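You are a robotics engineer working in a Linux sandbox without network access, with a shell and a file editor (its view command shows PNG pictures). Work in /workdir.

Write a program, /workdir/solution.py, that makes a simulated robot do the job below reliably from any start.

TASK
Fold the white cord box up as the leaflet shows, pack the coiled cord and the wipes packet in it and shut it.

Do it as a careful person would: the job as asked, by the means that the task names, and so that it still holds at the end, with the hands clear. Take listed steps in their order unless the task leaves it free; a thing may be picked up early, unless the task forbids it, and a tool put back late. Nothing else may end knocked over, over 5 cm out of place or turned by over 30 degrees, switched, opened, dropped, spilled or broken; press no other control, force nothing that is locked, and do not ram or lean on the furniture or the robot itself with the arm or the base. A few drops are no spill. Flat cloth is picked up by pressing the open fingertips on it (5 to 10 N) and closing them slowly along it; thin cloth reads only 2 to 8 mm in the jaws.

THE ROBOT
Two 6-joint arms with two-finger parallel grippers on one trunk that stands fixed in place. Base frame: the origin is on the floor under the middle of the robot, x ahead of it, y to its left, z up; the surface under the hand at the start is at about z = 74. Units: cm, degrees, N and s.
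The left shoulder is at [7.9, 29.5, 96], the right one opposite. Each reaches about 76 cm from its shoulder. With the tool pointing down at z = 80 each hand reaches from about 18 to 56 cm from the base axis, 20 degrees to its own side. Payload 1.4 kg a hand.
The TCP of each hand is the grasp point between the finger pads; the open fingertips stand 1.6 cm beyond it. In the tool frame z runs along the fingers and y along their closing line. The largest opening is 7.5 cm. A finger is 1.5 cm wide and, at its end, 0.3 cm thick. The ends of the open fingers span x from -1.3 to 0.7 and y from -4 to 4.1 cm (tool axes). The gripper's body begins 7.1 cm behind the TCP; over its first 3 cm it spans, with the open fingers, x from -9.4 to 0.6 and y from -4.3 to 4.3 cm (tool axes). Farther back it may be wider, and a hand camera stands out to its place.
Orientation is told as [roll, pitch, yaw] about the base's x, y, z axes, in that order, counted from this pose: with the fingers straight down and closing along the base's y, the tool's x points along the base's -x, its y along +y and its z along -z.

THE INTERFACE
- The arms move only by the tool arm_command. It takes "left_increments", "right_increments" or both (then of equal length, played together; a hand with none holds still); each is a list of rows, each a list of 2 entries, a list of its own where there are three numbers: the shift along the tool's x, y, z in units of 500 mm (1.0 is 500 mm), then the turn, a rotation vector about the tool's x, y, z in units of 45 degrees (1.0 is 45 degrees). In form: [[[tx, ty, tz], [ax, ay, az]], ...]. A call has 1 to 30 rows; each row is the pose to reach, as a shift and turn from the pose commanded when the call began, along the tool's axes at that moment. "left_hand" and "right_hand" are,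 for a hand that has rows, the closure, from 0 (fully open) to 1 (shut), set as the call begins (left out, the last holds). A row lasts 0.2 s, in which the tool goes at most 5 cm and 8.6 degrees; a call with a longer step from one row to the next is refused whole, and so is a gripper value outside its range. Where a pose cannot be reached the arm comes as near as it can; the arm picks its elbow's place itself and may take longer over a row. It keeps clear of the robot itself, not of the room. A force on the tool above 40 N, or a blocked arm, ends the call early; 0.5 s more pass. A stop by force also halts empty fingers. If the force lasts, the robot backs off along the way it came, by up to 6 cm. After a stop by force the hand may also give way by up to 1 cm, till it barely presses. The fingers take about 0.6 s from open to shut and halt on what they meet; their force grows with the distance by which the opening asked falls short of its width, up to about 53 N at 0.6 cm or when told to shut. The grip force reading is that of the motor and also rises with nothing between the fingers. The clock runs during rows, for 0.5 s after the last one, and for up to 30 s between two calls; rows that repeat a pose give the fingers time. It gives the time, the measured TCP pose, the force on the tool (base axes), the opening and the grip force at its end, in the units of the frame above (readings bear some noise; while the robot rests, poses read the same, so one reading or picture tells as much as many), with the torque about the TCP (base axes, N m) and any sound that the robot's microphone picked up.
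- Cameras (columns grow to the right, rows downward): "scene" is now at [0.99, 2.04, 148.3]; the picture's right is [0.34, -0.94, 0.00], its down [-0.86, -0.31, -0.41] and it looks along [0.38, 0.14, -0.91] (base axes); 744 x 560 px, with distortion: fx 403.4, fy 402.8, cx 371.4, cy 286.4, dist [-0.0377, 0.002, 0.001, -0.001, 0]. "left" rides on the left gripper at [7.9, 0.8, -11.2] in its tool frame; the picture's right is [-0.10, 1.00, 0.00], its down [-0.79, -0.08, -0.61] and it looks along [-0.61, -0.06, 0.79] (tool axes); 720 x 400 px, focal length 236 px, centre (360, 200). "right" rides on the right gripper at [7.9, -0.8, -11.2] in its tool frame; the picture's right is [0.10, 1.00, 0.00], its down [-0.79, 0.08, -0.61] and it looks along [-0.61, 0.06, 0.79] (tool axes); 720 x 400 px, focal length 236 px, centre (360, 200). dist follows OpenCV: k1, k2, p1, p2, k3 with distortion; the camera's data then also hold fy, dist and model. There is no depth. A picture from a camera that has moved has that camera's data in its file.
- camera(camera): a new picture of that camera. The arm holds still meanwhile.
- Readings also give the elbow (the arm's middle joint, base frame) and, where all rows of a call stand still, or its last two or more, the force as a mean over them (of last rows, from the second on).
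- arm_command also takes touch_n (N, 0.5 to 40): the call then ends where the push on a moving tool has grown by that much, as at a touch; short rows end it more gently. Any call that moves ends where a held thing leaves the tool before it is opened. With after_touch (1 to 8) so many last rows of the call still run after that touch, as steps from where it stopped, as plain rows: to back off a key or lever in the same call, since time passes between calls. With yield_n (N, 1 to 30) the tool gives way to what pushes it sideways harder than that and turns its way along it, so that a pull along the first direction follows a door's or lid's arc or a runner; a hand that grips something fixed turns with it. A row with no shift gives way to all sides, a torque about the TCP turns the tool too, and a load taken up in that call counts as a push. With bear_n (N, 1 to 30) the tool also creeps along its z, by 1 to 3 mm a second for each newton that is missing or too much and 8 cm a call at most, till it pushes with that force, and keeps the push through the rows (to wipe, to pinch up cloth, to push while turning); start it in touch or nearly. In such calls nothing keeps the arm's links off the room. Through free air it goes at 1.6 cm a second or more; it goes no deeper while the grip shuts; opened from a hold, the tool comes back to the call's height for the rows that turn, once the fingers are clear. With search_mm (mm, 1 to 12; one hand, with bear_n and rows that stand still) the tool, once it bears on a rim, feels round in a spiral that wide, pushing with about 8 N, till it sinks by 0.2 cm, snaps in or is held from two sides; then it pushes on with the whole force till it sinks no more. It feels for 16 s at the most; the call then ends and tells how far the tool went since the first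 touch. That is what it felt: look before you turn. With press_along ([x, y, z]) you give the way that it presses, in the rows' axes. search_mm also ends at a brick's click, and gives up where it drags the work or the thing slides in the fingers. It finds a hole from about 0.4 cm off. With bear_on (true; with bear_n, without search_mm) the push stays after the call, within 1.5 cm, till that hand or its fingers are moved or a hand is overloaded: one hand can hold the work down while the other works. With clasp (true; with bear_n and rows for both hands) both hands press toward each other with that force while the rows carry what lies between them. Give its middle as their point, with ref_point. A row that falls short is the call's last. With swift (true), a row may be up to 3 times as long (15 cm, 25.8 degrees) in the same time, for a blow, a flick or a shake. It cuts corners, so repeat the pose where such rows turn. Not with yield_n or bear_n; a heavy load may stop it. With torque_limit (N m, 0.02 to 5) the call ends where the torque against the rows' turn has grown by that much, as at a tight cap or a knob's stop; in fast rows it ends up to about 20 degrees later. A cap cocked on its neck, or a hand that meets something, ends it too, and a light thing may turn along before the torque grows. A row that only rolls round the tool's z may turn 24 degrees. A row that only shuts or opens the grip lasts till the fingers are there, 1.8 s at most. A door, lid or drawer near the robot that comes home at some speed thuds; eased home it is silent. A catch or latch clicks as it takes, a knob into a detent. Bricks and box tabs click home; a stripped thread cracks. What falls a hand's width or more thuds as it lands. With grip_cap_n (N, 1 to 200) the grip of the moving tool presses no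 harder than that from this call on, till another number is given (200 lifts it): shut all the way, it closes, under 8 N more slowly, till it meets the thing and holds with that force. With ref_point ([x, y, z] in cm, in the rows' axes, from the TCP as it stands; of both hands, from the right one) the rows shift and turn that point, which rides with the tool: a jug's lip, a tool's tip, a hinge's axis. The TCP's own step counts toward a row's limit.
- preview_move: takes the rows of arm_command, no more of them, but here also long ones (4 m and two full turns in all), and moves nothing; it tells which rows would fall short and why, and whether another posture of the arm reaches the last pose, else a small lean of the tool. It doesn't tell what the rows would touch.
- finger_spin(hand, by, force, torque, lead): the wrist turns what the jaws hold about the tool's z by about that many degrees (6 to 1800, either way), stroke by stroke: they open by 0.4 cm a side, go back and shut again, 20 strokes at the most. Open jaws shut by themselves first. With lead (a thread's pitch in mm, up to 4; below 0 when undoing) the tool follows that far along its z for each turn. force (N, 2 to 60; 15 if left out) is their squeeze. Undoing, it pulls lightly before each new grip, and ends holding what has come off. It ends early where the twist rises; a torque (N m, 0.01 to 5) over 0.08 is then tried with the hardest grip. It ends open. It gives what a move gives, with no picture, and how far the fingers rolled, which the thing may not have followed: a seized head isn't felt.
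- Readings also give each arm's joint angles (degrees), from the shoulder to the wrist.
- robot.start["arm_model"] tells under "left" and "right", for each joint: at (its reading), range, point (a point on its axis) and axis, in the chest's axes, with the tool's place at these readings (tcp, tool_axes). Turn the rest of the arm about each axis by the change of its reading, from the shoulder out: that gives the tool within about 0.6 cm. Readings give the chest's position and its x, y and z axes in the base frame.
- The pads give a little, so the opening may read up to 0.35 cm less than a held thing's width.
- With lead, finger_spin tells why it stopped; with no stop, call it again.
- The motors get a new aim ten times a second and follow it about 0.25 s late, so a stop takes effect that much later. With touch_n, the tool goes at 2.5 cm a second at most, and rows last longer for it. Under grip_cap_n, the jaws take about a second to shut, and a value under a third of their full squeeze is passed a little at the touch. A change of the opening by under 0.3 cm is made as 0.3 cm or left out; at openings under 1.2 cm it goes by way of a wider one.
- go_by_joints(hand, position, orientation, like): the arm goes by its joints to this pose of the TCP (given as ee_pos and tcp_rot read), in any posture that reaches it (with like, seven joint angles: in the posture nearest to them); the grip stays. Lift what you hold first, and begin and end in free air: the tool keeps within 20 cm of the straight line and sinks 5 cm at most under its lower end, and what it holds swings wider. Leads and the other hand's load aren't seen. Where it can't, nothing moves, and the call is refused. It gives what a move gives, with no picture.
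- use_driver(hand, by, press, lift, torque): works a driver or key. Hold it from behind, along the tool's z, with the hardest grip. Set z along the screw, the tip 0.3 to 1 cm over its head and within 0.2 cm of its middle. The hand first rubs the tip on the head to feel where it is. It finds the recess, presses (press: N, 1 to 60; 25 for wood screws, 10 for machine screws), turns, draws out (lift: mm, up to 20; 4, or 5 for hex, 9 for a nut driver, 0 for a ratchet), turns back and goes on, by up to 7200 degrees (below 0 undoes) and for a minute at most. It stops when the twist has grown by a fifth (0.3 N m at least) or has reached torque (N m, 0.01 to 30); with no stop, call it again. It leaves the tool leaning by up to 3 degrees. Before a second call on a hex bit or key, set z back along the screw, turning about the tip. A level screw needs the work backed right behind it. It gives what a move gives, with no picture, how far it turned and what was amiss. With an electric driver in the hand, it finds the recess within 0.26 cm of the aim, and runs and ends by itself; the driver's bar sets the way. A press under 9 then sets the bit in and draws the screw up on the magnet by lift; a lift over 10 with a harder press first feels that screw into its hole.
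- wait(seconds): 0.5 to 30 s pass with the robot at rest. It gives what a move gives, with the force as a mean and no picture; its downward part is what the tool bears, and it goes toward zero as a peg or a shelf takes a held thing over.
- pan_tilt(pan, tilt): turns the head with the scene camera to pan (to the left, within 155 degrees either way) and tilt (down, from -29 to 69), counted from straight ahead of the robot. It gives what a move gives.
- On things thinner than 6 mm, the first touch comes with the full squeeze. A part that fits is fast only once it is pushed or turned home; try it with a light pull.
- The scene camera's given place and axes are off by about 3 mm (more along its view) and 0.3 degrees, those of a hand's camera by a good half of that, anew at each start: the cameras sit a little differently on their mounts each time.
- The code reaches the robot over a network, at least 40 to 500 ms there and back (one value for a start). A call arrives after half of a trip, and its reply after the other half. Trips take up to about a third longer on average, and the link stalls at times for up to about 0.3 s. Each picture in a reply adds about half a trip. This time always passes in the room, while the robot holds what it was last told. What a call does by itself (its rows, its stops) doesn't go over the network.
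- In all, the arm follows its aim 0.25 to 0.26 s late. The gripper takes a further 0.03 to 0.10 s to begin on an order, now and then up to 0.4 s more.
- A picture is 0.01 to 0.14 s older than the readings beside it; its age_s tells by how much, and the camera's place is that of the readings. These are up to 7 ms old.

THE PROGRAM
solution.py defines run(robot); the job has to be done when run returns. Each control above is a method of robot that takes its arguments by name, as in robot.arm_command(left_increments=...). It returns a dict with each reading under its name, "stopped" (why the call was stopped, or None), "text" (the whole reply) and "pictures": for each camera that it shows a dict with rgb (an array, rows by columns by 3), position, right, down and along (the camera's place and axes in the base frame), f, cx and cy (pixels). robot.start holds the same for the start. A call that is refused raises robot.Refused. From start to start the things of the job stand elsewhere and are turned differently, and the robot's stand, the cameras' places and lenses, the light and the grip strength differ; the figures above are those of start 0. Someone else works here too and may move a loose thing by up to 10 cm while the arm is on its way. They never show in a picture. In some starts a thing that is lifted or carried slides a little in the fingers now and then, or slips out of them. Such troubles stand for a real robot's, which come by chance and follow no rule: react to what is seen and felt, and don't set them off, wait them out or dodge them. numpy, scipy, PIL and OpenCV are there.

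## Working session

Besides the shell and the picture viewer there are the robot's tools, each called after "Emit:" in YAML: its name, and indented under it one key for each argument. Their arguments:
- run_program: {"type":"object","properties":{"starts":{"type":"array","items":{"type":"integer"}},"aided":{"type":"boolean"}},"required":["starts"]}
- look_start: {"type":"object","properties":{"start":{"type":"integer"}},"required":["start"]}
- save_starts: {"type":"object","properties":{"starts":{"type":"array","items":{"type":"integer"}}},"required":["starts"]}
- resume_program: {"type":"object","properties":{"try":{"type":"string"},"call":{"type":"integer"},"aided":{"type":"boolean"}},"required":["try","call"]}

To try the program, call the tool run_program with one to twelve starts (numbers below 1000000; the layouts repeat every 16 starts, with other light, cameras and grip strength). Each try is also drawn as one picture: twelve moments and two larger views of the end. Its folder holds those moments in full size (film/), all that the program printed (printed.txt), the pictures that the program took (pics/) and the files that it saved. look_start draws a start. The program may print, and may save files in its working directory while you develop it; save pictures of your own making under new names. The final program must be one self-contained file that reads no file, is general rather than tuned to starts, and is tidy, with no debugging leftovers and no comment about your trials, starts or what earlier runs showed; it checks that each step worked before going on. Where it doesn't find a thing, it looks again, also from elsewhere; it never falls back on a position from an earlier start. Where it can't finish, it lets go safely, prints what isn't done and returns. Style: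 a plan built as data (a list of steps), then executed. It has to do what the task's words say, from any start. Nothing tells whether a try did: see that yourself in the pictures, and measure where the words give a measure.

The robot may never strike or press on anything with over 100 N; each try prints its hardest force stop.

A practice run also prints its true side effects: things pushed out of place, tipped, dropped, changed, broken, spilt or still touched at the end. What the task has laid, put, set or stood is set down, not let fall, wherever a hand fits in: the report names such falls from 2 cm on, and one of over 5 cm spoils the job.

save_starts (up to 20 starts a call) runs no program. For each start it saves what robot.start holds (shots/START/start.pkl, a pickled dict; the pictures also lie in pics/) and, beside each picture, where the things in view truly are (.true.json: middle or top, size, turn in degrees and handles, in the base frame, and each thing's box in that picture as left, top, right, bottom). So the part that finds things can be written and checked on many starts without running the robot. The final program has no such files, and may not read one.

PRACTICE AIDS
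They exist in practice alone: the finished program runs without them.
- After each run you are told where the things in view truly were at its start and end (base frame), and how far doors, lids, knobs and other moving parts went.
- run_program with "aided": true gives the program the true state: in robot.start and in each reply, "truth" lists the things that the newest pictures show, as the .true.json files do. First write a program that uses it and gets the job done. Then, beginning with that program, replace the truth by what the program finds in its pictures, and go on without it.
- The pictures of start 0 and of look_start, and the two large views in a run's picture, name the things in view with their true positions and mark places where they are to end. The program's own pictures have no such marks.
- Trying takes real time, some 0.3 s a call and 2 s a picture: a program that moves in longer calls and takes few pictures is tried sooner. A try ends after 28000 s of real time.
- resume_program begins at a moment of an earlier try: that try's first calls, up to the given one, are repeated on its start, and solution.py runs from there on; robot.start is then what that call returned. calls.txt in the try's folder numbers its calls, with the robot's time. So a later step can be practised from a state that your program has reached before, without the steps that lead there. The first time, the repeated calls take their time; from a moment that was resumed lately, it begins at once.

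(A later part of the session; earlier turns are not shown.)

View /workdir/v/a.png

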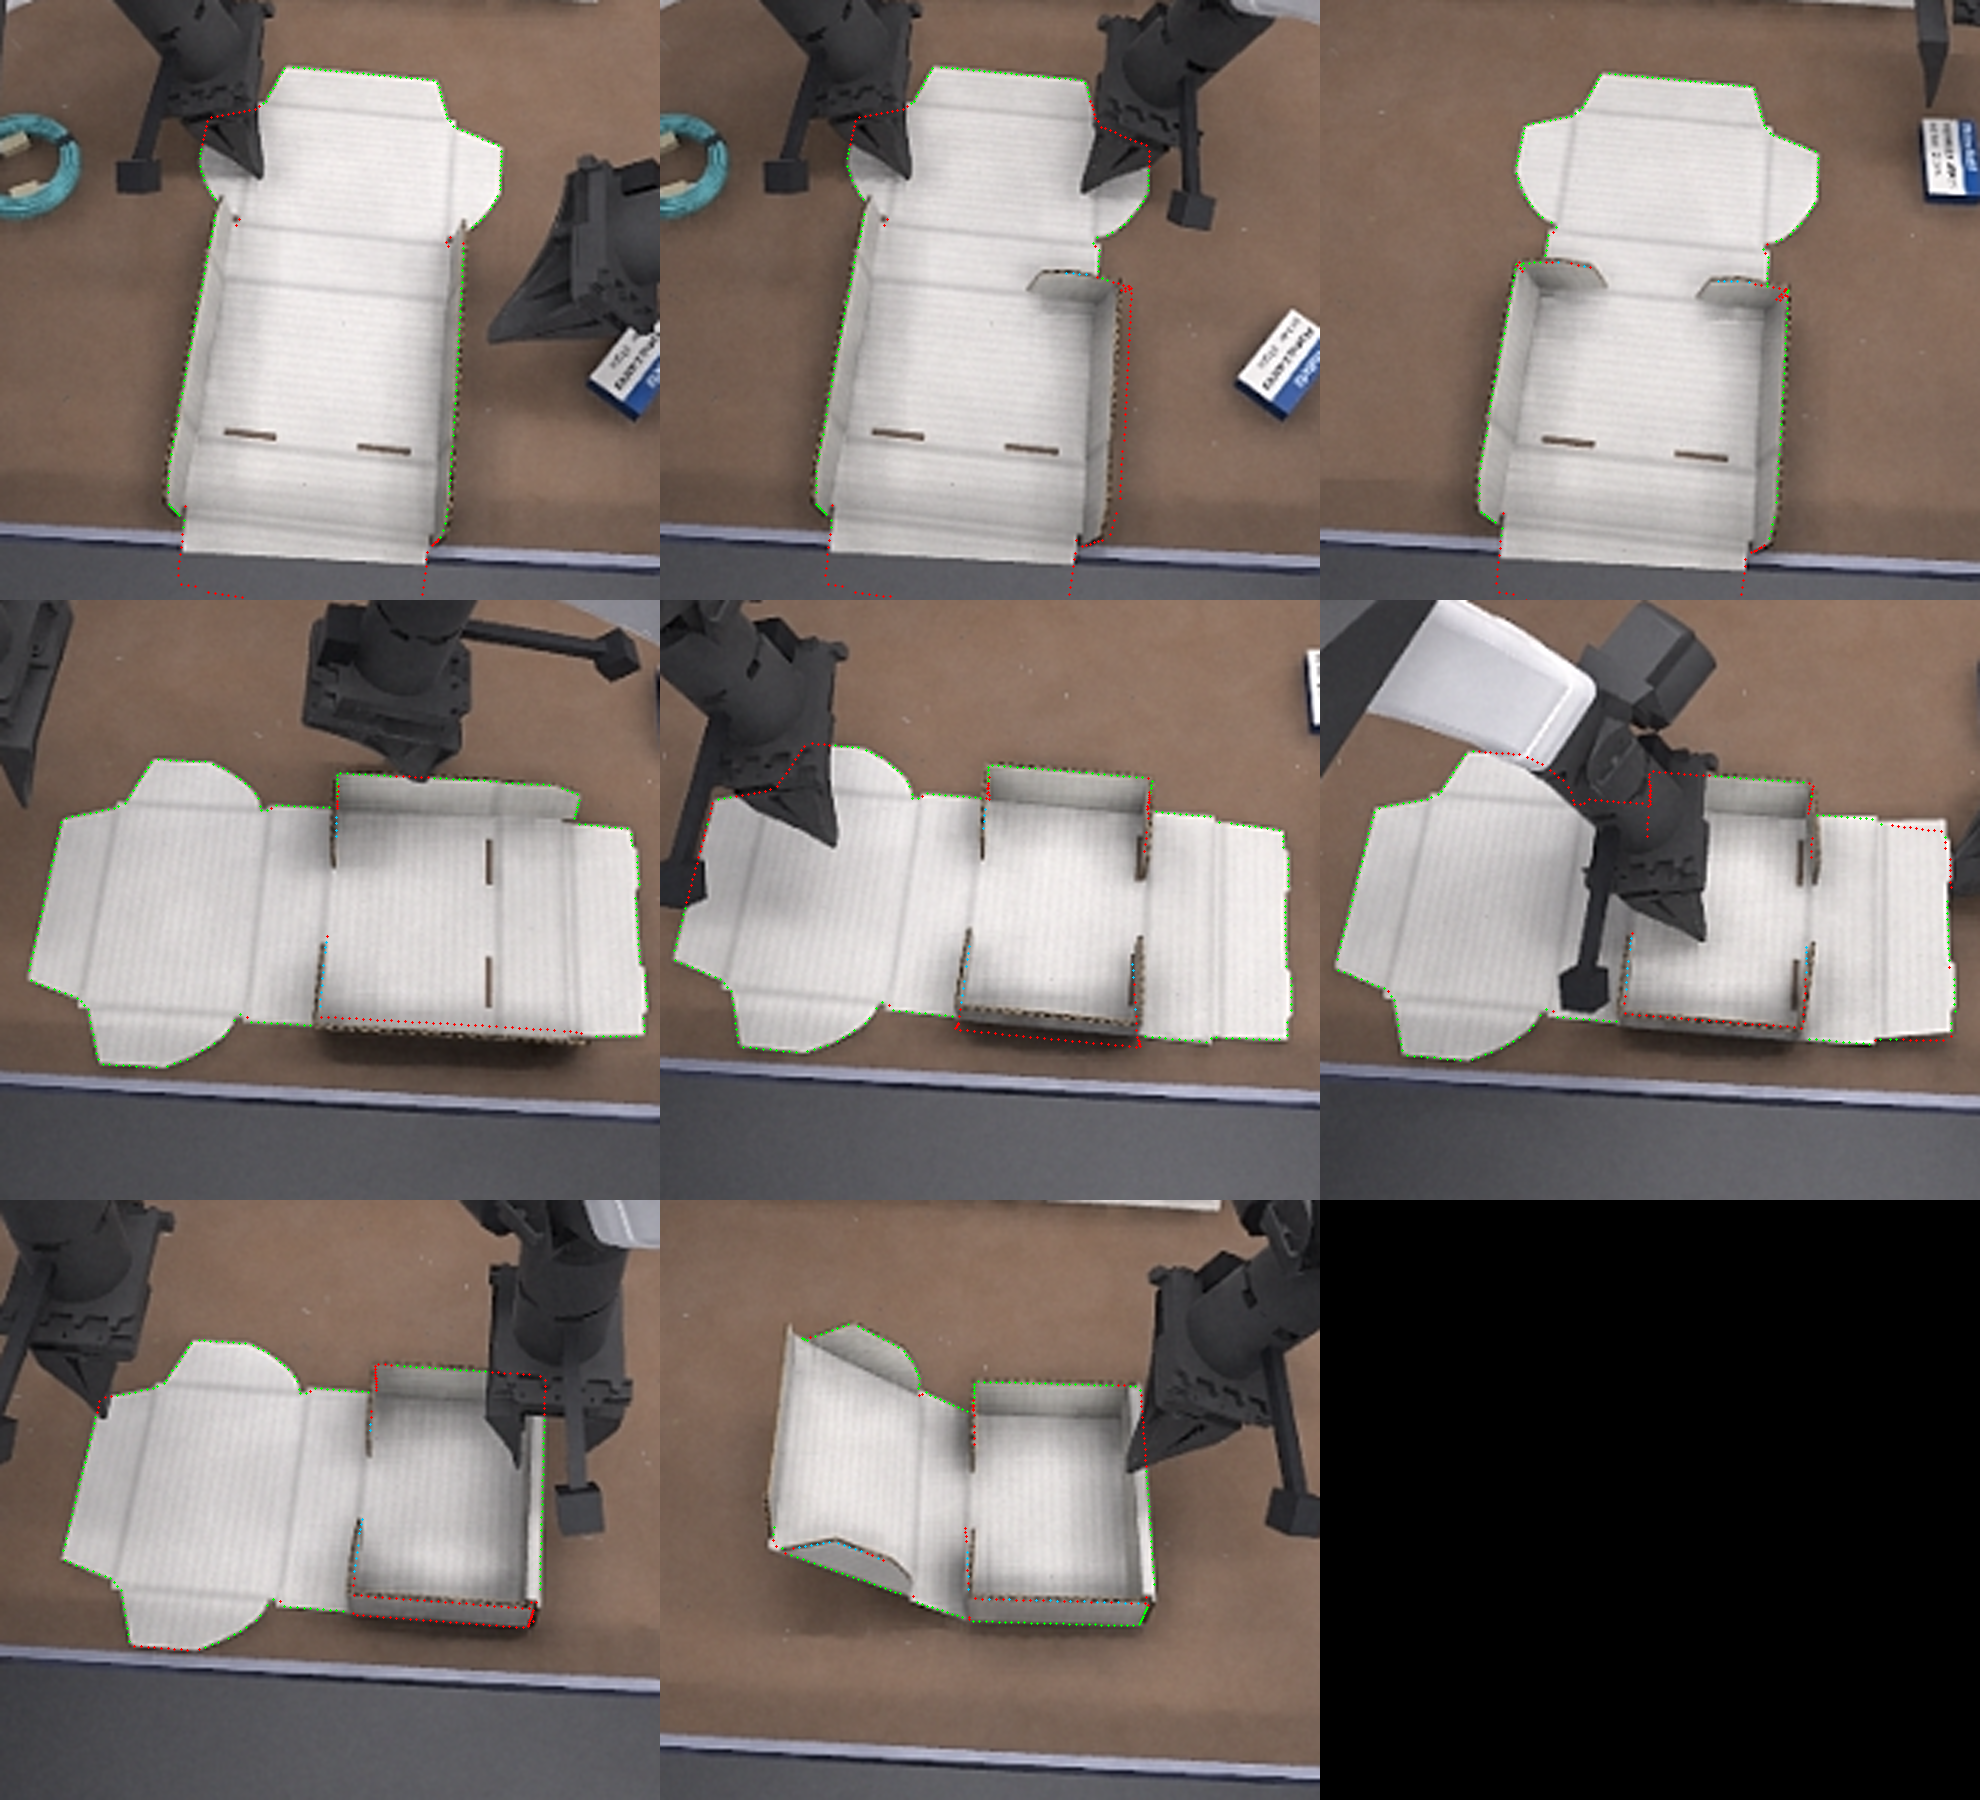

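```bash
cd /workdir && ls && wc -l src/*.py && cat src/a_geom.py src/b_arm.py
```

```text
ba.py
ba2.py
body.py
err.py
err2.py
fits.pkl
head.py
kin.py
lib0.py
lib1.py
mk.sh
mos.py
old
per.py
pics
reach.py
reach2.py
runs
shots
solution.py
src
start0
t1.py
t2.py
v
vis.py
   92 src/a_geom.py
  153 src/b_arm.py
  114 src/c_card.py
  246 src/d_see.py
  151 src/e_rig.py
  430 src/f_job.py
   66 src/x_common.py
 1252 total
"""Fold the cord box as its leaflet shows, pack the cord and the wipes, and shut it."""
import re
from itertools import product

import cv2
import numpy as np
from scipy.ndimage import map_coordinates
from scipy.optimize import least_squares
from scipy.spatial import ConvexHull
from scipy.spatial.transform import Rotation

HANDS = ("left", "right")
SIGN = {"left": 1, "right": -1}
TABLE_Z = 74.0
TIP = 1.65                                  # fingertips beyond the TCP, cm
DOWN = np.diag([-1.0, 1.0, -1.0])           # tool axes with the fingers straight down


class Failure(Exception):
    """A step could not be done."""


# ---------------------------------------------------------------- poses (4 x 4, cm)

def turn(axis, degrees):
    """Rotation matrix about an axis."""
    x, y, z = np.asarray(axis, float) / np.linalg.norm(axis)
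    k = np.array([[0, -z, y], [z, 0, -x], [-y, x, 0]])
    a = np.radians(degrees)
    return np.eye(3) + np.sin(a) * k + (1 - np.cos(a)) * k @ k


def from_rotvec(degrees):
    size = np.linalg.norm(degrees)
    return turn(degrees, size) if size > 1e-9 else np.eye(3)


def to_rotvec(matrix):
    return np.degrees(cv2.Rodrigues(np.ascontiguousarray(matrix))[0].ravel()) if np.trace(matrix) < 2.99 \
        else np.degrees([matrix[2, 1] - matrix[1, 2], matrix[0, 2] - matrix[2, 0], matrix[1, 0] - matrix[0, 1]]) / 2


def pose(position=(0, 0, 0), rotation=None):
    out = np.eye(4)
    out[:3, 3] = position
    if rotation is not None:
        out[:3, :3] = rotation
    return out


def small_pose(x):
    """Pose from a rotation vector (degrees) and a shift."""
    return pose(x[3:6], from_rotvec(x[:3]))


def flat_pose(x, y, yaw, z=0.0):
    return pose((x, y, z), turn((0, 0, 1), yaw))


def heading(a):
    """Degrees by which a pose's first axis is turned about the vertical."""
    return np.degrees(np.arctan2(a[1, 0], a[0, 0]))


def hinge_pose(point, axis, degrees):
    rotation = turn(axis, degrees)
    return pose(point - rotation @ point, rotation)


def inverse(a):
    return pose(-a[:3, :3].T @ a[:3, 3], a[:3, :3].T)


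def apply(a, points):
    return np.asarray(points, float) @ a[:3, :3].T + a[:3, 3]


def rpy(roll, pitch, yaw):
    return Rotation.from_euler("xyz", [roll, pitch, yaw], degrees=True).as_matrix() @ DOWN


def to_rpy(rotation):
    return Rotation.from_matrix(rotation @ DOWN).as_euler("xyz", degrees=True)


def between(a, b, step, swing):
    """Poses from a (left out) to b, at most step cm and swing degrees apart."""
    spin = to_rotvec(a[:3, :3].T @ b[:3, :3])
    shift = b[:3, 3] - a[:3, 3]
    n = max(1, int(np.ceil(max(np.linalg.norm(shift) / step, np.linalg.norm(spin) / swing) - 1e-6)))
    return [pose(a[:3, 3] + shift * i / n, a[:3, :3] @ from_rotvec(spin * i / n)) for i in range(1, n + 1)]


# ---------------------------------------------------------------- one arm

JOINTS = [0, 1, 3, 4, 5, 6]                 # the readings' joints that really move
FRICTION = np.array([0.40, 1.25, 0.85, 0.70, 0.62, 0.65])   # degrees a joint trails its command
STIFFNESS = np.array([80.0, 80.0, 80.0, 10.0, 10.0, 10.0])  # N m a radian
TRAIL_BIAS = np.array([0.0, 0.0, -0.2, 0.0, 0.0, 0.0])
# Prior spread of: joint offsets (6), base turn and shift (6), tool turn and shift (6), backlash (6)
ERROR_SPREAD = np.array([2, 3, 3, 3, 3, 3, .7, 1.2, .7, 1.5, 1, 1, 1.5, .5, 2, .25, .25, .25, .25, .05, .05, .1, .1, .15])


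class Arm:
    """Kinematics of one arm, and the learned difference between its readings and its true pose."""

    def __init__(self, side, start):
        model = start["arm_model"][side]
        chest = pose(start["chest position"], np.array(start["chest axes"], float).T)
        self.side = side
        self.zero = np.array(model["at"], float)[JOINTS]
        self.limits = np.array(model["range"], float)[JOINTS]
        self.points = apply(chest, np.array(model["point"])[JOINTS])
        self.axes = np.array(model["axis"], float)[JOINTS] @ chest[:3, :3].T
        self.axes /= np.linalg.norm(self.axes, axis=1)[:, None]
        self.home = chest @ pose(model["tcp"], Rotation.from_matrix(np.array(model["tool_axes"]).T).as_matrix())
        self.cross = np.array([[[0, -z, y], [z, 0, -x], [-y, x, 0]] for x, y, z in self.axes])
        self.cross2 = self.cross @ self.cross
        self.error = np.zeros(len(ERROR_SPREAD))
        self.to_fingers = np.eye(4)         # from the tool as its camera implies it to the real fingers
        self.sightings = []
        self.play = np.zeros(6)             # the side, -1 to 1, from which each joint came
        self.lead = np.zeros(6)             # how far each joint's command is ahead of its aim
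        self.push = np.zeros(3)             # the force that the fingertips are to exert
        self.q = None
        self.read(start)
        self.command = self.reading
        self.aim = self.q.copy()

    def read(self, reply):
        self.reading = pose(reply[self.side + "_ee_pos"], rpy(*reply[self.side + "_tcp_rot"]))
        q = self.solve(self.reading, np.array(reply[self.side + "_joint angles"], float)[JOINTS], margin=-9)[0]
        self.moved = np.zeros(6) if self.q is None else q - self.q
        self.play = np.clip(self.play + self.moved / 0.3, -1, 1)
        self.q = q
        self.width = reply[self.side + "_gripper_width"]
        self.force = np.array(reply[self.side + "_ft_force"], float)

    def chain(self, q):
        """The nominal tool pose, and each joint's point and axis."""
        angles = np.radians(q - self.zero)
        turns = np.eye(3) + np.sin(angles)[:, None, None] * self.cross + (1 - np.cos(angles))[:, None, None] * self.cross2
        rotation, shift, points, axes = np.eye(3), np.zeros(3), [], []
        for point, axis, step in zip(self.points, self.axes, turns):
            points.append(rotation @ point + shift)
            axes.append(rotation @ axis)
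            rotation = rotation @ step
            shift = points[-1] - rotation @ point
        return pose(shift, rotation) @ self.home, np.array(points), np.array(axes)

    def solve(self, target, seed, margin=2.5):
        """Joint angles for a nominal pose, and by how much (cm) they miss it."""
        q = np.array(seed, float)
        for _ in range(40):
            tool, points, axes = self.chain(q)
            gap = np.r_[target[:3, 3] - tool[:3, 3], 0.2 * to_rotvec(target[:3, :3] @ tool[:3, :3].T)]
            if np.linalg.norm(gap) < 2e-3:
                break
            jacobian = np.r_[np.radians(np.cross(axes, tool[:3, 3] - points).T), 0.2 * axes.T]
            step = np.linalg.solve(jacobian.T @ jacobian + 1e-4 * np.eye(6), jacobian.T @ gap)
            moved = np.clip(q + step * min(1, 25 / np.abs(step).max()), self.limits[:, 0] + margin, self.limits[:, 1] - margin)
            if np.abs(moved - q).max() < 1e-3:
                break
            q = moved
        return q, np.linalg.norm(gap)

    def base_error(self, error):
        return pose(self.points[0]) @ small_pose(error[6:12]) @ pose(-self.points[0])

    def seen_pose(self, q, play, error):
        return self.base_error(error) @ self.chain(q + error[:6] - error[18:] * play)[0] @ small_pose(error[12:18])

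    def true_pose(self):
        return self.seen_pose(self.q, self.play, self.error) @ self.to_fingers

    def joints_for(self, target, seed):
        """Joint readings at which the real fingers are at the target (backlash aside), and the miss."""
        nominal = inverse(self.base_error(self.error)) @ target @ inverse(small_pose(self.error[12:18]) @ self.to_fingers)
        offset = self.error[:6]
        self.limits += offset[:, None]
        q, miss = self.solve(nominal, seed + offset)
        self.limits -= offset[:, None]
        return q - offset, miss

    def learn(self):
        """Fit the error model to all sightings: (joints, play, seen tool pose, weight matrix)."""
        def misfit(x):
            error = x * ERROR_SPREAD
            rows = [x]
            for q, play, seen, weight in self.sightings:
                gap = inverse(seen) @ self.seen_pose(q, play, error)
                rows.append(weight @ np.r_[to_rotvec(gap[:3, :3]), gap[:3, 3]])
            return np.concatenate(rows)
        fit = least_squares(misfit, self.error / ERROR_SPREAD, loss="soft_l1", f_scale=2.0, max_nfev=12)
        self.error = fit.x * ERROR_SPREAD

    def commands(self, path, pushes):
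        """Nominal poses to command so that the real fingers follow the path and push, soft joints and all."""
        out = []
        for target, self.push in zip(path, pushes):
            q, miss = self.joints_for(target, self.aim)
            if miss > 0.25:
                raise Failure("the %s arm cannot reach %s" % (self.side, np.round(target[:3, 3], 1)))
            self.lead = np.clip(self.lead + (q - self.aim) * FRICTION / 0.15, -FRICTION, FRICTION)
            self.aim = q
            out.append(self.command_now())
        return out

    def give(self):
        """Degrees that each joint gives way for each newton at the fingertips."""
        tool, points, axes = self.chain(self.aim)
        return np.degrees(np.cross(axes, apply(tool, (0, 0, TIP)) - points) / 100 / STIFFNESS[:, None])

    def command_now(self):
        self.sent = self.aim + self.lead + self.error[18:] * np.clip(self.lead / FRICTION, -1, 1) + self.give() @ self.push
        return self.chain(np.clip(self.sent + TRAIL_BIAS, self.limits[:, 0] + 0.7, self.limits[:, 1] - 0.7))[0]

    def tip_stiffness(self):
        """Force at the fingertips for each cm that they are pushed aside."""
        tool, points, axes = self.chain(self.aim)
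        levers = np.cross(axes, apply(tool, (0, 0, TIP)) - points)
        return np.linalg.inv(levers.T @ (levers / STIFFNESS[:, None]) / 100)

    def adapt(self, limit):
        """Tell the load on the fingertips from the joints' friction, and aim anew with it."""
        give, ahead = self.give(), self.sent - self.q
        load = np.clip(give @ self.push, ahead - FRICTION, ahead + FRICTION)
        load = np.where(self.moved * np.sign(self.lead) > 0.1, ahead - np.sign(self.lead) * FRICTION, load)
        push = np.linalg.lstsq(give / FRICTION[:, None], load / FRICTION, rcond=None)[0]
        rest = np.clip(load - give @ push, -FRICTION, FRICTION)
        self.push = push * min(1, limit / (np.linalg.norm(push) + 1e-9))
        gap = self.aim + self.error[18:] * self.play - self.q
        self.lead = np.sign(np.where(np.abs(gap) > 0.06, gap, self.lead)) * FRICTION + 0.9 * rest
        return self.command_now()

    def correct(self):
        """The next command that takes the joints from where they stick to their aim."""
        gap = self.aim + self.error[18:] * self.play - self.q
        for j in range(6):
            if abs(gap[j]) > 0.06:
                same_way = gap[j] * self.lead[j] > 0
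                self.lead[j] = self.lead[j] + gap[j] if same_way else np.sign(gap[j]) * FRICTION[j] * 0.95
        self.lead = np.clip(self.lead, -2.5 * FRICTION, 2.5 * FRICTION)
        return self.command_now()
```

```bash
cd /workdir && cat src/c_card.py src/d_see.py
```

```text
# ---------------------------------------------------------------- the card
# Box frame: origin on the table under the middle of the floor panel; u toward the lid, v to the left, w up.

CARD = 0.3


def mirrored(half):
    return half + [(u, -v) for u, v in reversed(half)]


def make_panels():
    """name: (parent, hinge point, hinge axis, outline while flat)"""
    panels = {
        "floor": (None, (0, 0), (1, 0), mirrored([(6.23, 8.42), (-6.27, 8.42)])),
        "front wall": ("floor", (-6.27, 0), (0, 1), mirrored([(-6.27, 8.55), (-11.0, 8.55)])),
        "wall top": ("front wall", (-11.0, 0), (0, 1), mirrored([(-11.0, 8.15), (-11.68, 8.15)])),
        "inner wall": ("wall top", (-11.68, 0), (0, 1), mirrored(
            [(-11.68, 8.15), (-16.13, 7.9), (-16.13, 6.25), (-16.43, 6.1), (-16.43, 3.1), (-16.13, 2.95)])),
        "back wall": ("floor", (6.23, 0), (0, -1), mirrored([(10.92, 8.42), (6.23, 8.42)])),
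        "lid": ("back wall", (10.92, 0), (0, -1), mirrored([(22.5, 7.95), (10.92, 7.95)])),
        "lid flap": ("lid", (22.5, 0), (0, -1), mirrored([(26.55, 6.33), (22.5, 7.53)])),
    }
    for side, s in SIGN.items():
        def outline(points):
            return [(u, s * v) for u, v in points][::s]
        panels[side + " side"] = ("floor", (0, s * 8.42), (s, 0), outline(
            [(5.9, 8.42), (5.9, 13.12), (-5.92, 13.12), (-5.92, 8.42)]))
        panels[side + " front ear"] = (side + " side", (-5.92, 0), (0, 1), outline(
            [(-5.92, 8.7), (-5.92, 12.96), (-9.75, 12.96), (-11.85, 11.92), (-11.85, 8.7)]))
        panels[side + " back ear"] = (side + " side", (5.9, 0), (0, -1), outline(
            [(11.54, 8.7), (11.54, 11.93), (9.45, 12.96), (5.9, 12.96), (5.9, 8.7)]))
        panels[side + " lid wing"] = ("lid", (0, s * 7.95), (s, 0), outline(
            [(22.0, 7.95), (20.52, 11.9), (16.15, 11.9), (14.3, 11.05), (12.55, 9.75), (11.85, 8.7), (11.65, 7.95)]))
    return panels


PANELS = make_panels()


def panel_poses(angles):
    """Where each panel is in the box frame at these fold angles (degrees; left out: flat)."""
    poses = {}
    for name, (parent, point, axis, _) in PANELS.items():
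        poses[name] = np.eye(4) if parent is None else \
            poses[parent] @ hinge_pose(np.array([*point, CARD / 2]), (*axis, 0), angles.get(name, 0.0))
    return poses


def panel_rims(spacing=0.45):
    """For each panel, points along its outline, their outward normals, and which of them lie on a cut edge."""
    outlines = {name: np.array(panel[3], np.float32) for name, panel in PANELS.items()}
    rims = {}
    for name, outline in outlines.items():
        rows = []
        for a, b in zip(outline, np.roll(outline, -1, axis=0)):
            length = float(np.linalg.norm(b - a))
            along = (b - a) / length
            normal = np.array([along[1], -along[0]])
            for s in np.arange(0.3, length - 0.25, spacing):
                beyond = tuple(float(x) for x in a + along * s + 0.1 * normal)
                cut = all(cv2.pointPolygonTest(other, beyond, False) < 0 for other in outlines.values())
                rows.append([*(a + along * s), 0, *normal, 0, cut])
        rows = np.array(rows, float)
        rims[name] = rows[:, :3], rows[:, 3:6], rows[:, 6] > 0
    return rims


RIMS = panel_rims()
HULLS = {name: ConvexHull(panel[3]).equations for name, panel in PANELS.items()}


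def panel_corners(box, angles):
    """Each panel's corners in the room."""
    return [apply(box @ place, [(u, v, CARD / 2) for u, v in PANELS[name][3]]) for name, place in panel_poses(angles).items()]


def crossings(poses, eye, points):
    """For each panel, where the rays from the eye through the points meet it (1: at the point; inf: nowhere)."""
    out = {}
    for name, place in poses.items():
        start, ends = apply(inverse(place), eye), apply(inverse(place), points)
        share = (CARD / 2 - start[2]) / (ends[:, 2] - start[2] + 1e-9)
        hits = start[:2] + (ends[:, :2] - start[:2]) * share[:, None]
        inside = (hits @ HULLS[name][:, :2].T + HULLS[name][:, 2] < 0.05).all(axis=1)
        out[name] = np.where(inside & (share > 0), share, np.inf)
    return out


class Outline:
    """The edges of the card's white faces that an eye sees against the mat or against a dark cut edge."""

    def __init__(self, box, angles, eye, names=PANELS):
        poses, eye = panel_poses(angles), apply(inverse(box), eye)
        self.parts, ridges = {}, []
        for name in names:
            (points, normals, cut), local_eye = RIMS[name], apply(inverse(poses[name]), eye)
            points = points + (0, 0, CARD * (local_eye[2] > CARD / 2))
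            sight = local_eye - points
            sight /= np.linalg.norm(sight, axis=1)[:, None]
            hidden = np.min([share for other, share in crossings(poses, eye, apply(poses[name], points - 0.2 * normals)).items()
                             if other != name], axis=0) < 1
            beside = points + normals * (0.35 / np.maximum(np.abs(sight[:, 2]), 0.2))[:, None]
            behind = np.min(list(crossings(poses, eye, apply(poses[name], beside)).values()), axis=0)
            ridge = np.isfinite(behind) & (behind > 1.02) & cut & ((sight * normals).sum(axis=1) > 0.6)
            keep = ~hidden & (np.isinf(behind) | ridge) & ((np.abs(sight[:, 2]) > 0.2) | ridge)
            self.parts[name] = np.array([points[keep] + 0.05 * shift for shift in (0, np.cross(normals[keep], (0, 0, 1)), normals[keep])])
            ridges.append(ridge[keep])
        self.ridge = np.concatenate(ridges)

    def points(self, box, angles):
        """In the room: the edge points, a second point along the edge for each, and a third outside it."""
        poses = panel_poses(angles)
        return np.concatenate([apply(box @ poses[name], part) for name, part in self.parts.items()], axis=1)


# ---------------------------------------------------------------- pictures

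CELL = 0.4                                  # cm, of the map of the table
MAP = np.stack(np.meshgrid(np.arange(0, 90, CELL), np.arange(-60, 70, CELL), [TABLE_Z], indexing="ij"), -1)[:, :, 0]
CORD_RADIUS, CORD_WALL = 3.8, 1.6           # of the coil's middle line, and its thickness
WIPES_SIZE = np.array([7.0, 4.2, 1.7])


def on_map(polygons):
    """Which cells of the map these polygons cover."""
    covered = np.zeros(MAP.shape[:2], np.uint8)
    for polygon in polygons:
        cells = (np.asarray(polygon)[:, 1::-1] - MAP[0, 0, 1::-1]) / CELL
        cv2.fillPoly(covered, [np.round(cells * 16).astype(np.int32)], 1, shift=4)
    return covered > 0


def distance_to(cells):
    return cv2.distanceTransform((~cells).astype(np.uint8), cv2.DIST_L2, 5) * CELL


def blobs(mask):
    """The connected parts of a mask, largest first."""
    _, labels, stats, _ = cv2.connectedComponentsWithStats(mask.astype(np.uint8))
    return (labels == 1 + i for i in np.argsort(-stats[1:, cv2.CC_STAT_AREA]))


class View:
    """A picture, its camera, and what its pixels look like beside the brown of the mat."""

    def __init__(self, picture, brown=None):
        axes = np.array([picture["right"], picture["down"], picture["along"]], float).T
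        self.pose = pose(picture["position"], Rotation.from_matrix(axes).as_matrix())
        self.focal = np.array([picture["f"], picture.get("fy", picture["f"])], float)
        self.centre = np.array([picture["cx"], picture["cy"]], float)
        self.dist = np.array(picture.get("dist", np.zeros(5)), float)
        image = np.asarray(picture["rgb"], np.float32) + 2
        smooth = cv2.GaussianBlur(image, (0, 0), 0.8)
        self.size = np.array(image.shape[1::-1])
        self.brown = self.find_brown(smooth) if brown is None else brown
        self.grey = (image[..., 1:] / self.brown[1:]).mean(axis=2)
        red, green, blue = (smooth / self.brown).transpose(2, 0, 1)
        bright, cold, greenish = (red + green + blue) / 3, np.log(blue / red), np.log(green / red)
        self.mat = (cold < 0.18) & (bright > 0.25) & (bright < 1.55)
        self.white = (cold > 0.15) & (cold < 0.6) & (bright > 1.1)
        self.teal = (greenish > 0.55) & (cold - greenish < 0.33) & (green > 0.6)
        self.blue = (cold > 0.8) & (cold - greenish > 0.42) & (blue > 0.6)

    def find_brown(self, image):
        """The colour of the warmest tenth of what lies in front of the robot."""
        pixels = self.project(MAP[(MAP[..., 0] > 20) & (MAP[..., 0] < 60) & (np.abs(MAP[..., 1] - 10) < 30)])
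        columns, rows = np.round(pixels[self.inside(pixels)]).astype(int).T
        colours = image[rows, columns]
        warmth = np.log(colours[:, 0] / colours[:, 2]) * (colours[:, 0] > 60)
        return np.median(colours[np.abs(warmth - np.percentile(warmth, 92)) < 0.08], axis=0)

    def distort(self, x, y):
        k1, k2, p1, p2, k3 = self.dist
        r = np.minimum(x * x + y * y, 4.0)
        gain = 1 + r * (k1 + r * (k2 + r * k3))
        return x * gain + 2 * p1 * x * y + p2 * (r + 2 * x * x), y * gain + p1 * (r + 2 * y * y) + 2 * p2 * x * y

    def project(self, points, camera=None):
        local = apply(inverse(self.pose if camera is None else camera), points)
        depth = np.maximum(local[..., 2], 0.5)
        return np.stack(self.distort(local[..., 0] / depth, local[..., 1] / depth), -1) * self.focal + self.centre

    def shadow(self, points):
        """The points of the table that these points hide."""
        eye = self.pose[:3, 3]
        return eye + (points - eye) * ((TABLE_Z - eye[2]) / np.minimum(points[:, 2] - eye[2], -1))[:, None]

    def sample(self, image, pixels):
        return map_coordinates(image.view(np.uint8) if image.dtype == bool else image,
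                               [pixels[..., 1], pixels[..., 0]], output=np.float32, order=1)

    def from_above(self, image, height=0.0):
        """An image laid out on the map, as if all that it shows were this high over the table."""
        return self.sample(image, self.project(MAP + (0, 0, height)))

    def inside(self, pixels):
        return ((pixels > 1) & (pixels < self.size - 2)).all(axis=-1)

    def find_edges(self, pixels, normals, ridge, reach):
        """Along each normal, the nearby step from white to the mat or to a dark ridge: (offset in pixels, found)."""
        offsets = np.arange(-reach - 5, reach + 5.01, 0.5)
        line = pixels[:, None] + normals[:, None] * offsets[None, :, None]
        grey, white, mat = self.sample(self.grey, line), self.sample(self.white, line) > 0.5, self.sample(self.mat, line) > 0.5
        beyond = np.where(ridge[:, None], white[:, 20:] & (reach < 7), mat[:, 16:-4])
        drop = (grey[:, 8:-12] - grey[:, 12:-8]) * white[:, 5:-15] * beyond * self.inside(line)[:, 10:-10]
        best = drop.argmax(axis=1)
        rows = np.arange(len(best))
        window = best[:, None] + np.arange(5, 16)
        slope = np.maximum(-np.diff(grey[rows[:, None], window], axis=1), 0) ** 2 + 1e-9
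        offset = (slope * (offsets[window[:, :-1]] + 0.25)).sum(axis=1) / slope.sum(axis=1)
        return offset, drop[rows, best] > np.where(ridge, 0.3, 0.2)


def edge_normals(drawn):
    pixels, along, outside = drawn
    along = along - pixels
    normals = np.c_[along[:, 1], -along[:, 0]] / (np.linalg.norm(along, axis=1)[:, None] + 1e-9)
    return normals * np.sign(((outside - pixels) * normals).sum(axis=1))[:, None]


def fit_edges(view, draw, ridge, spread, reaches):
    """Fit parameters x (prior: 0 +- spread) so that the pixels draw(x) lie on the card's edges; gives x and its covariance."""
    x = np.zeros(len(spread))
    for reach in reaches:
        drawn = draw(x)
        normals = edge_normals(drawn)
        offset, found = view.find_edges(drawn[0], normals, ridge, reach)
        edge, normals = (drawn[0] + normals * offset[:, None])[found], normals[found]
        noise = max(0.5, reach / 4)

        def misfit(x):
            return np.r_[((draw(x)[0][found] - edge) * normals).sum(axis=1) / noise, x / spread]
        fit = least_squares(misfit, x, loss="cauchy", x_scale=spread, max_nfev=12)
        x = fit.x
    return x, np.linalg.inv(fit.jac.T @ fit.jac + np.diag(0.1 / spread ** 2))


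def support(view, drawn, ridge):
    """How many of the drawn edge points the picture bears out, and how many it belies."""
    normals = edge_normals(drawn)
    offset, found = view.find_edges(drawn[0], normals, ridge, 2)
    missing = (view.sample(view.mat, drawn[0] - 3 * normals) > 0.5) & (view.sample(view.mat, drawn[0] - 5 * normals) > 0.5)
    return int((found & (np.abs(offset) < 1.3)).sum()), int((missing & ~found).sum())


def track_box(view, box, angles, reaches=(12, 6, 3, 2)):
    """Refine the box's pose and the angles of its folds. None if the picture does not bear them out."""
    names = list(angles)
    spread = np.array([1.0, 1.0, 4.0] + [4.0] * len(names))
    for reaches in (reaches[:-1], reaches[-2:]):
        outline = Outline(box, angles, view.pose[:3, 3])

        def state(x):
            return box @ flat_pose(*x[:3]), {name: angles[name] + change for name, change in zip(names, x[3:])}
        x, covariance = fit_edges(view, lambda x: view.project(outline.points(*state(x))), outline.ridge, spread, reaches)
        box, angles = state(x)
    borne, belied = support(view, view.project(outline.points(box, angles)), outline.ridge)
    sure = (np.sqrt(np.diag(covariance)[:3]) < (0.1, 0.1, 0.6)).all()
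    return (box, angles) if sure and borne > max(35, 6 * belied, 0.25 * len(outline.ridge)) else None


def scan_fold(view, box, angles, name):
    """The angle of one fold that fits the picture best."""
    family = [name]
    for other, panel in PANELS.items():
        if panel[0] in family:
            family.append(other)

    def score(angle):
        tried = {**angles, name: angle}
        outline = Outline(box, tried, view.pose[:3, 3], family)
        if not len(outline.ridge):
            return 0
        borne, belied = support(view, view.project(outline.points(box, tried)), outline.ridge)
        return borne - belied
    tried = np.arange(-24, 125, 2 if name in ("back wall", "front wall") else 4)
    return float(tried[np.argmax(np.convolve([score(angle) for angle in tried], (1, 2, 1), "same"))])


def search_box(view, angles, near, yaws):
    """Look for the box all over the table. near: a place from which to reckon how it looks."""
    evidence = view.from_above(view.white) - view.from_above(view.mat)
    half = int(32 / CELL)
    evidence = np.pad(evidence, half)
    row, column = np.round((np.asarray(near) - MAP[0, 0, :2]) / CELL).astype(int)
    found = []
    for yaw in yaws:
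        shape = on_map(view.shadow(corners) for corners in panel_corners(flat_pose(*MAP[row, column, :2], yaw, TABLE_Z), angles))
        pattern = np.pad(np.where(shape, 1.0, -3.0 * (distance_to(shape) < 1.5)), half)
        scores = cv2.matchTemplate(evidence, pattern[row:row + 2 * half + 1, column:column + 2 * half + 1].astype(np.float32), cv2.TM_CCORR)
        scores[(MAP[..., 0] < 15) | (MAP[..., 0] > 62) | (np.abs(MAP[..., 1]) > 45)] = 0
        found.append((scores.max(), yaw, MAP[np.unravel_index(scores.argmax(), scores.shape)]))
    for _, yaw, (x, y, z) in sorted(found, key=lambda entry: -entry[0])[:3]:
        tracked = track_box(view, flat_pose(x, y, yaw, z), angles)
        if tracked:
            return tracked
    return None


def find_cord(view, lift=0.0):
    """The coil's pose, or None. lift: the height of what it lies on."""
    teal = view.from_above(view.teal, lift + CORD_WALL / 2)
    cells = np.arange(-15, 16) * CELL
    ring = np.abs(np.hypot(*np.meshgrid(cells, cells)) - CORD_RADIUS) < CORD_WALL / 2
    share = cv2.filter2D(teal, -1, np.where(ring, 1.0, -0.5) / ring.sum(), borderType=cv2.BORDER_CONSTANT)
    if share.max() < 0.3:
        return None
    middle = MAP[np.unravel_index(share.argmax(), share.shape)]
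    near = (np.linalg.norm(MAP - middle, axis=2) < CORD_RADIUS + CORD_WALL) & (teal > 0.2)
    points, weights = MAP[near][:, :2], np.sqrt(teal[near])
    centre = least_squares(lambda c: (np.linalg.norm(points - c, axis=1) - CORD_RADIUS) * weights, middle[:2]).x
    return flat_pose(*centre, 0, TABLE_Z + lift)


def find_wipes(view, allowed, lift=0.0):
    """The packet's pose (first axis along it), or None. allowed: the cells of the map where it may lie."""
    blue = (view.from_above(view.blue, lift + 1) > 0.4) & allowed
    blob = next(blobs(distance_to(blue) < 1), None)
    if blob is None or (blob & blue).sum() * CELL ** 2 < 2.5:
        return None
    middle = MAP[blob & blue].mean(axis=0)
    around = view.project(middle + np.array([(x, y, z) for x in (-8, 8) for y in (-8, 8) for z in (0, 3)]))
    (left, top), (right, bottom) = np.maximum(around.min(axis=0), 0).astype(int), around.max(axis=0).astype(int)
    window = np.s_[top:bottom, left:right]
    evidence = cv2.resize((2.0 * view.blue[window] + 0.6 * view.white[window] - view.mat[window] + 0.15).astype(np.float32),
                          None, fx=2, fy=2)
    corners = np.array([(x, y, z) for x in (-0.5, 0.5) for y in (-0.5, 0.5) for z in (0, 1)]) * WIPES_SIZE

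    def score(x):
        pixels = (view.project(apply(flat_pose(*x, TABLE_Z + lift), corners)) - (left, top)) * 2 + 0.5
        mask = np.zeros(evidence.shape, np.uint8)
        cv2.fillConvexPoly(mask, cv2.convexHull(np.round(pixels * 16).astype(np.int32)), 1, shift=4)
        return float(evidence[mask > 0].sum())
    best = max(((middle[0] + dx, middle[1] + dy, yaw) for dx in (-1.5, 0, 1.5) for dy in (-1.5, 0, 1.5)
                for yaw in range(0, 180, 15)), key=score)
    for size in (1, 1, 0.5, 0.5, 0.25, 0.25, 0.12, 0.12, 0.06):
        best = max((np.add(best, np.multiply(move, (size, size, 12 * size))) for move in product((0, -1, 1), repeat=3)), key=score)
    return flat_pose(*best, TABLE_Z + lift)


class Table:
    """The free part of the mat, and its bounds ahead of the robot."""

    def __init__(self, view, blank):
        mat = (view.from_above(view.mat) > 0.5) & (MAP[..., 0] > 15)
        mat = cv2.morphologyEx(mat.astype(np.uint8), cv2.MORPH_OPEN, np.ones((3, 3))) > 0
        mat = np.any([np.zeros_like(mat)] + [blob for blob in blobs(mat) if blob.sum() * CELL ** 2 > 60], axis=0)
        if not mat.any():
            raise Failure("the mat is not to be seen")
        x, y = MAP[mat][:, :2].T
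        self.near, self.right, self.left = np.percentile(x, 0.3), np.percentile(y, 0.3), np.percentile(y, 99.7)
        clear = mat | (distance_to(on_map(panel_corners(blank, {}))) < 0.5)
        ends = np.where(clear, MAP[..., 0], 0).max(axis=0)
        self.far = np.percentile(ends[(MAP[0, :, 1] > -12) & (MAP[0, :, 1] < 25)], 5)

    def margin(self):
        """How far each cell of the map lies within the bounds."""
        x, y = MAP[..., 0], MAP[..., 1]
        return np.min([x - self.near, self.far - x, y - self.right, self.left - y], axis=0)
```

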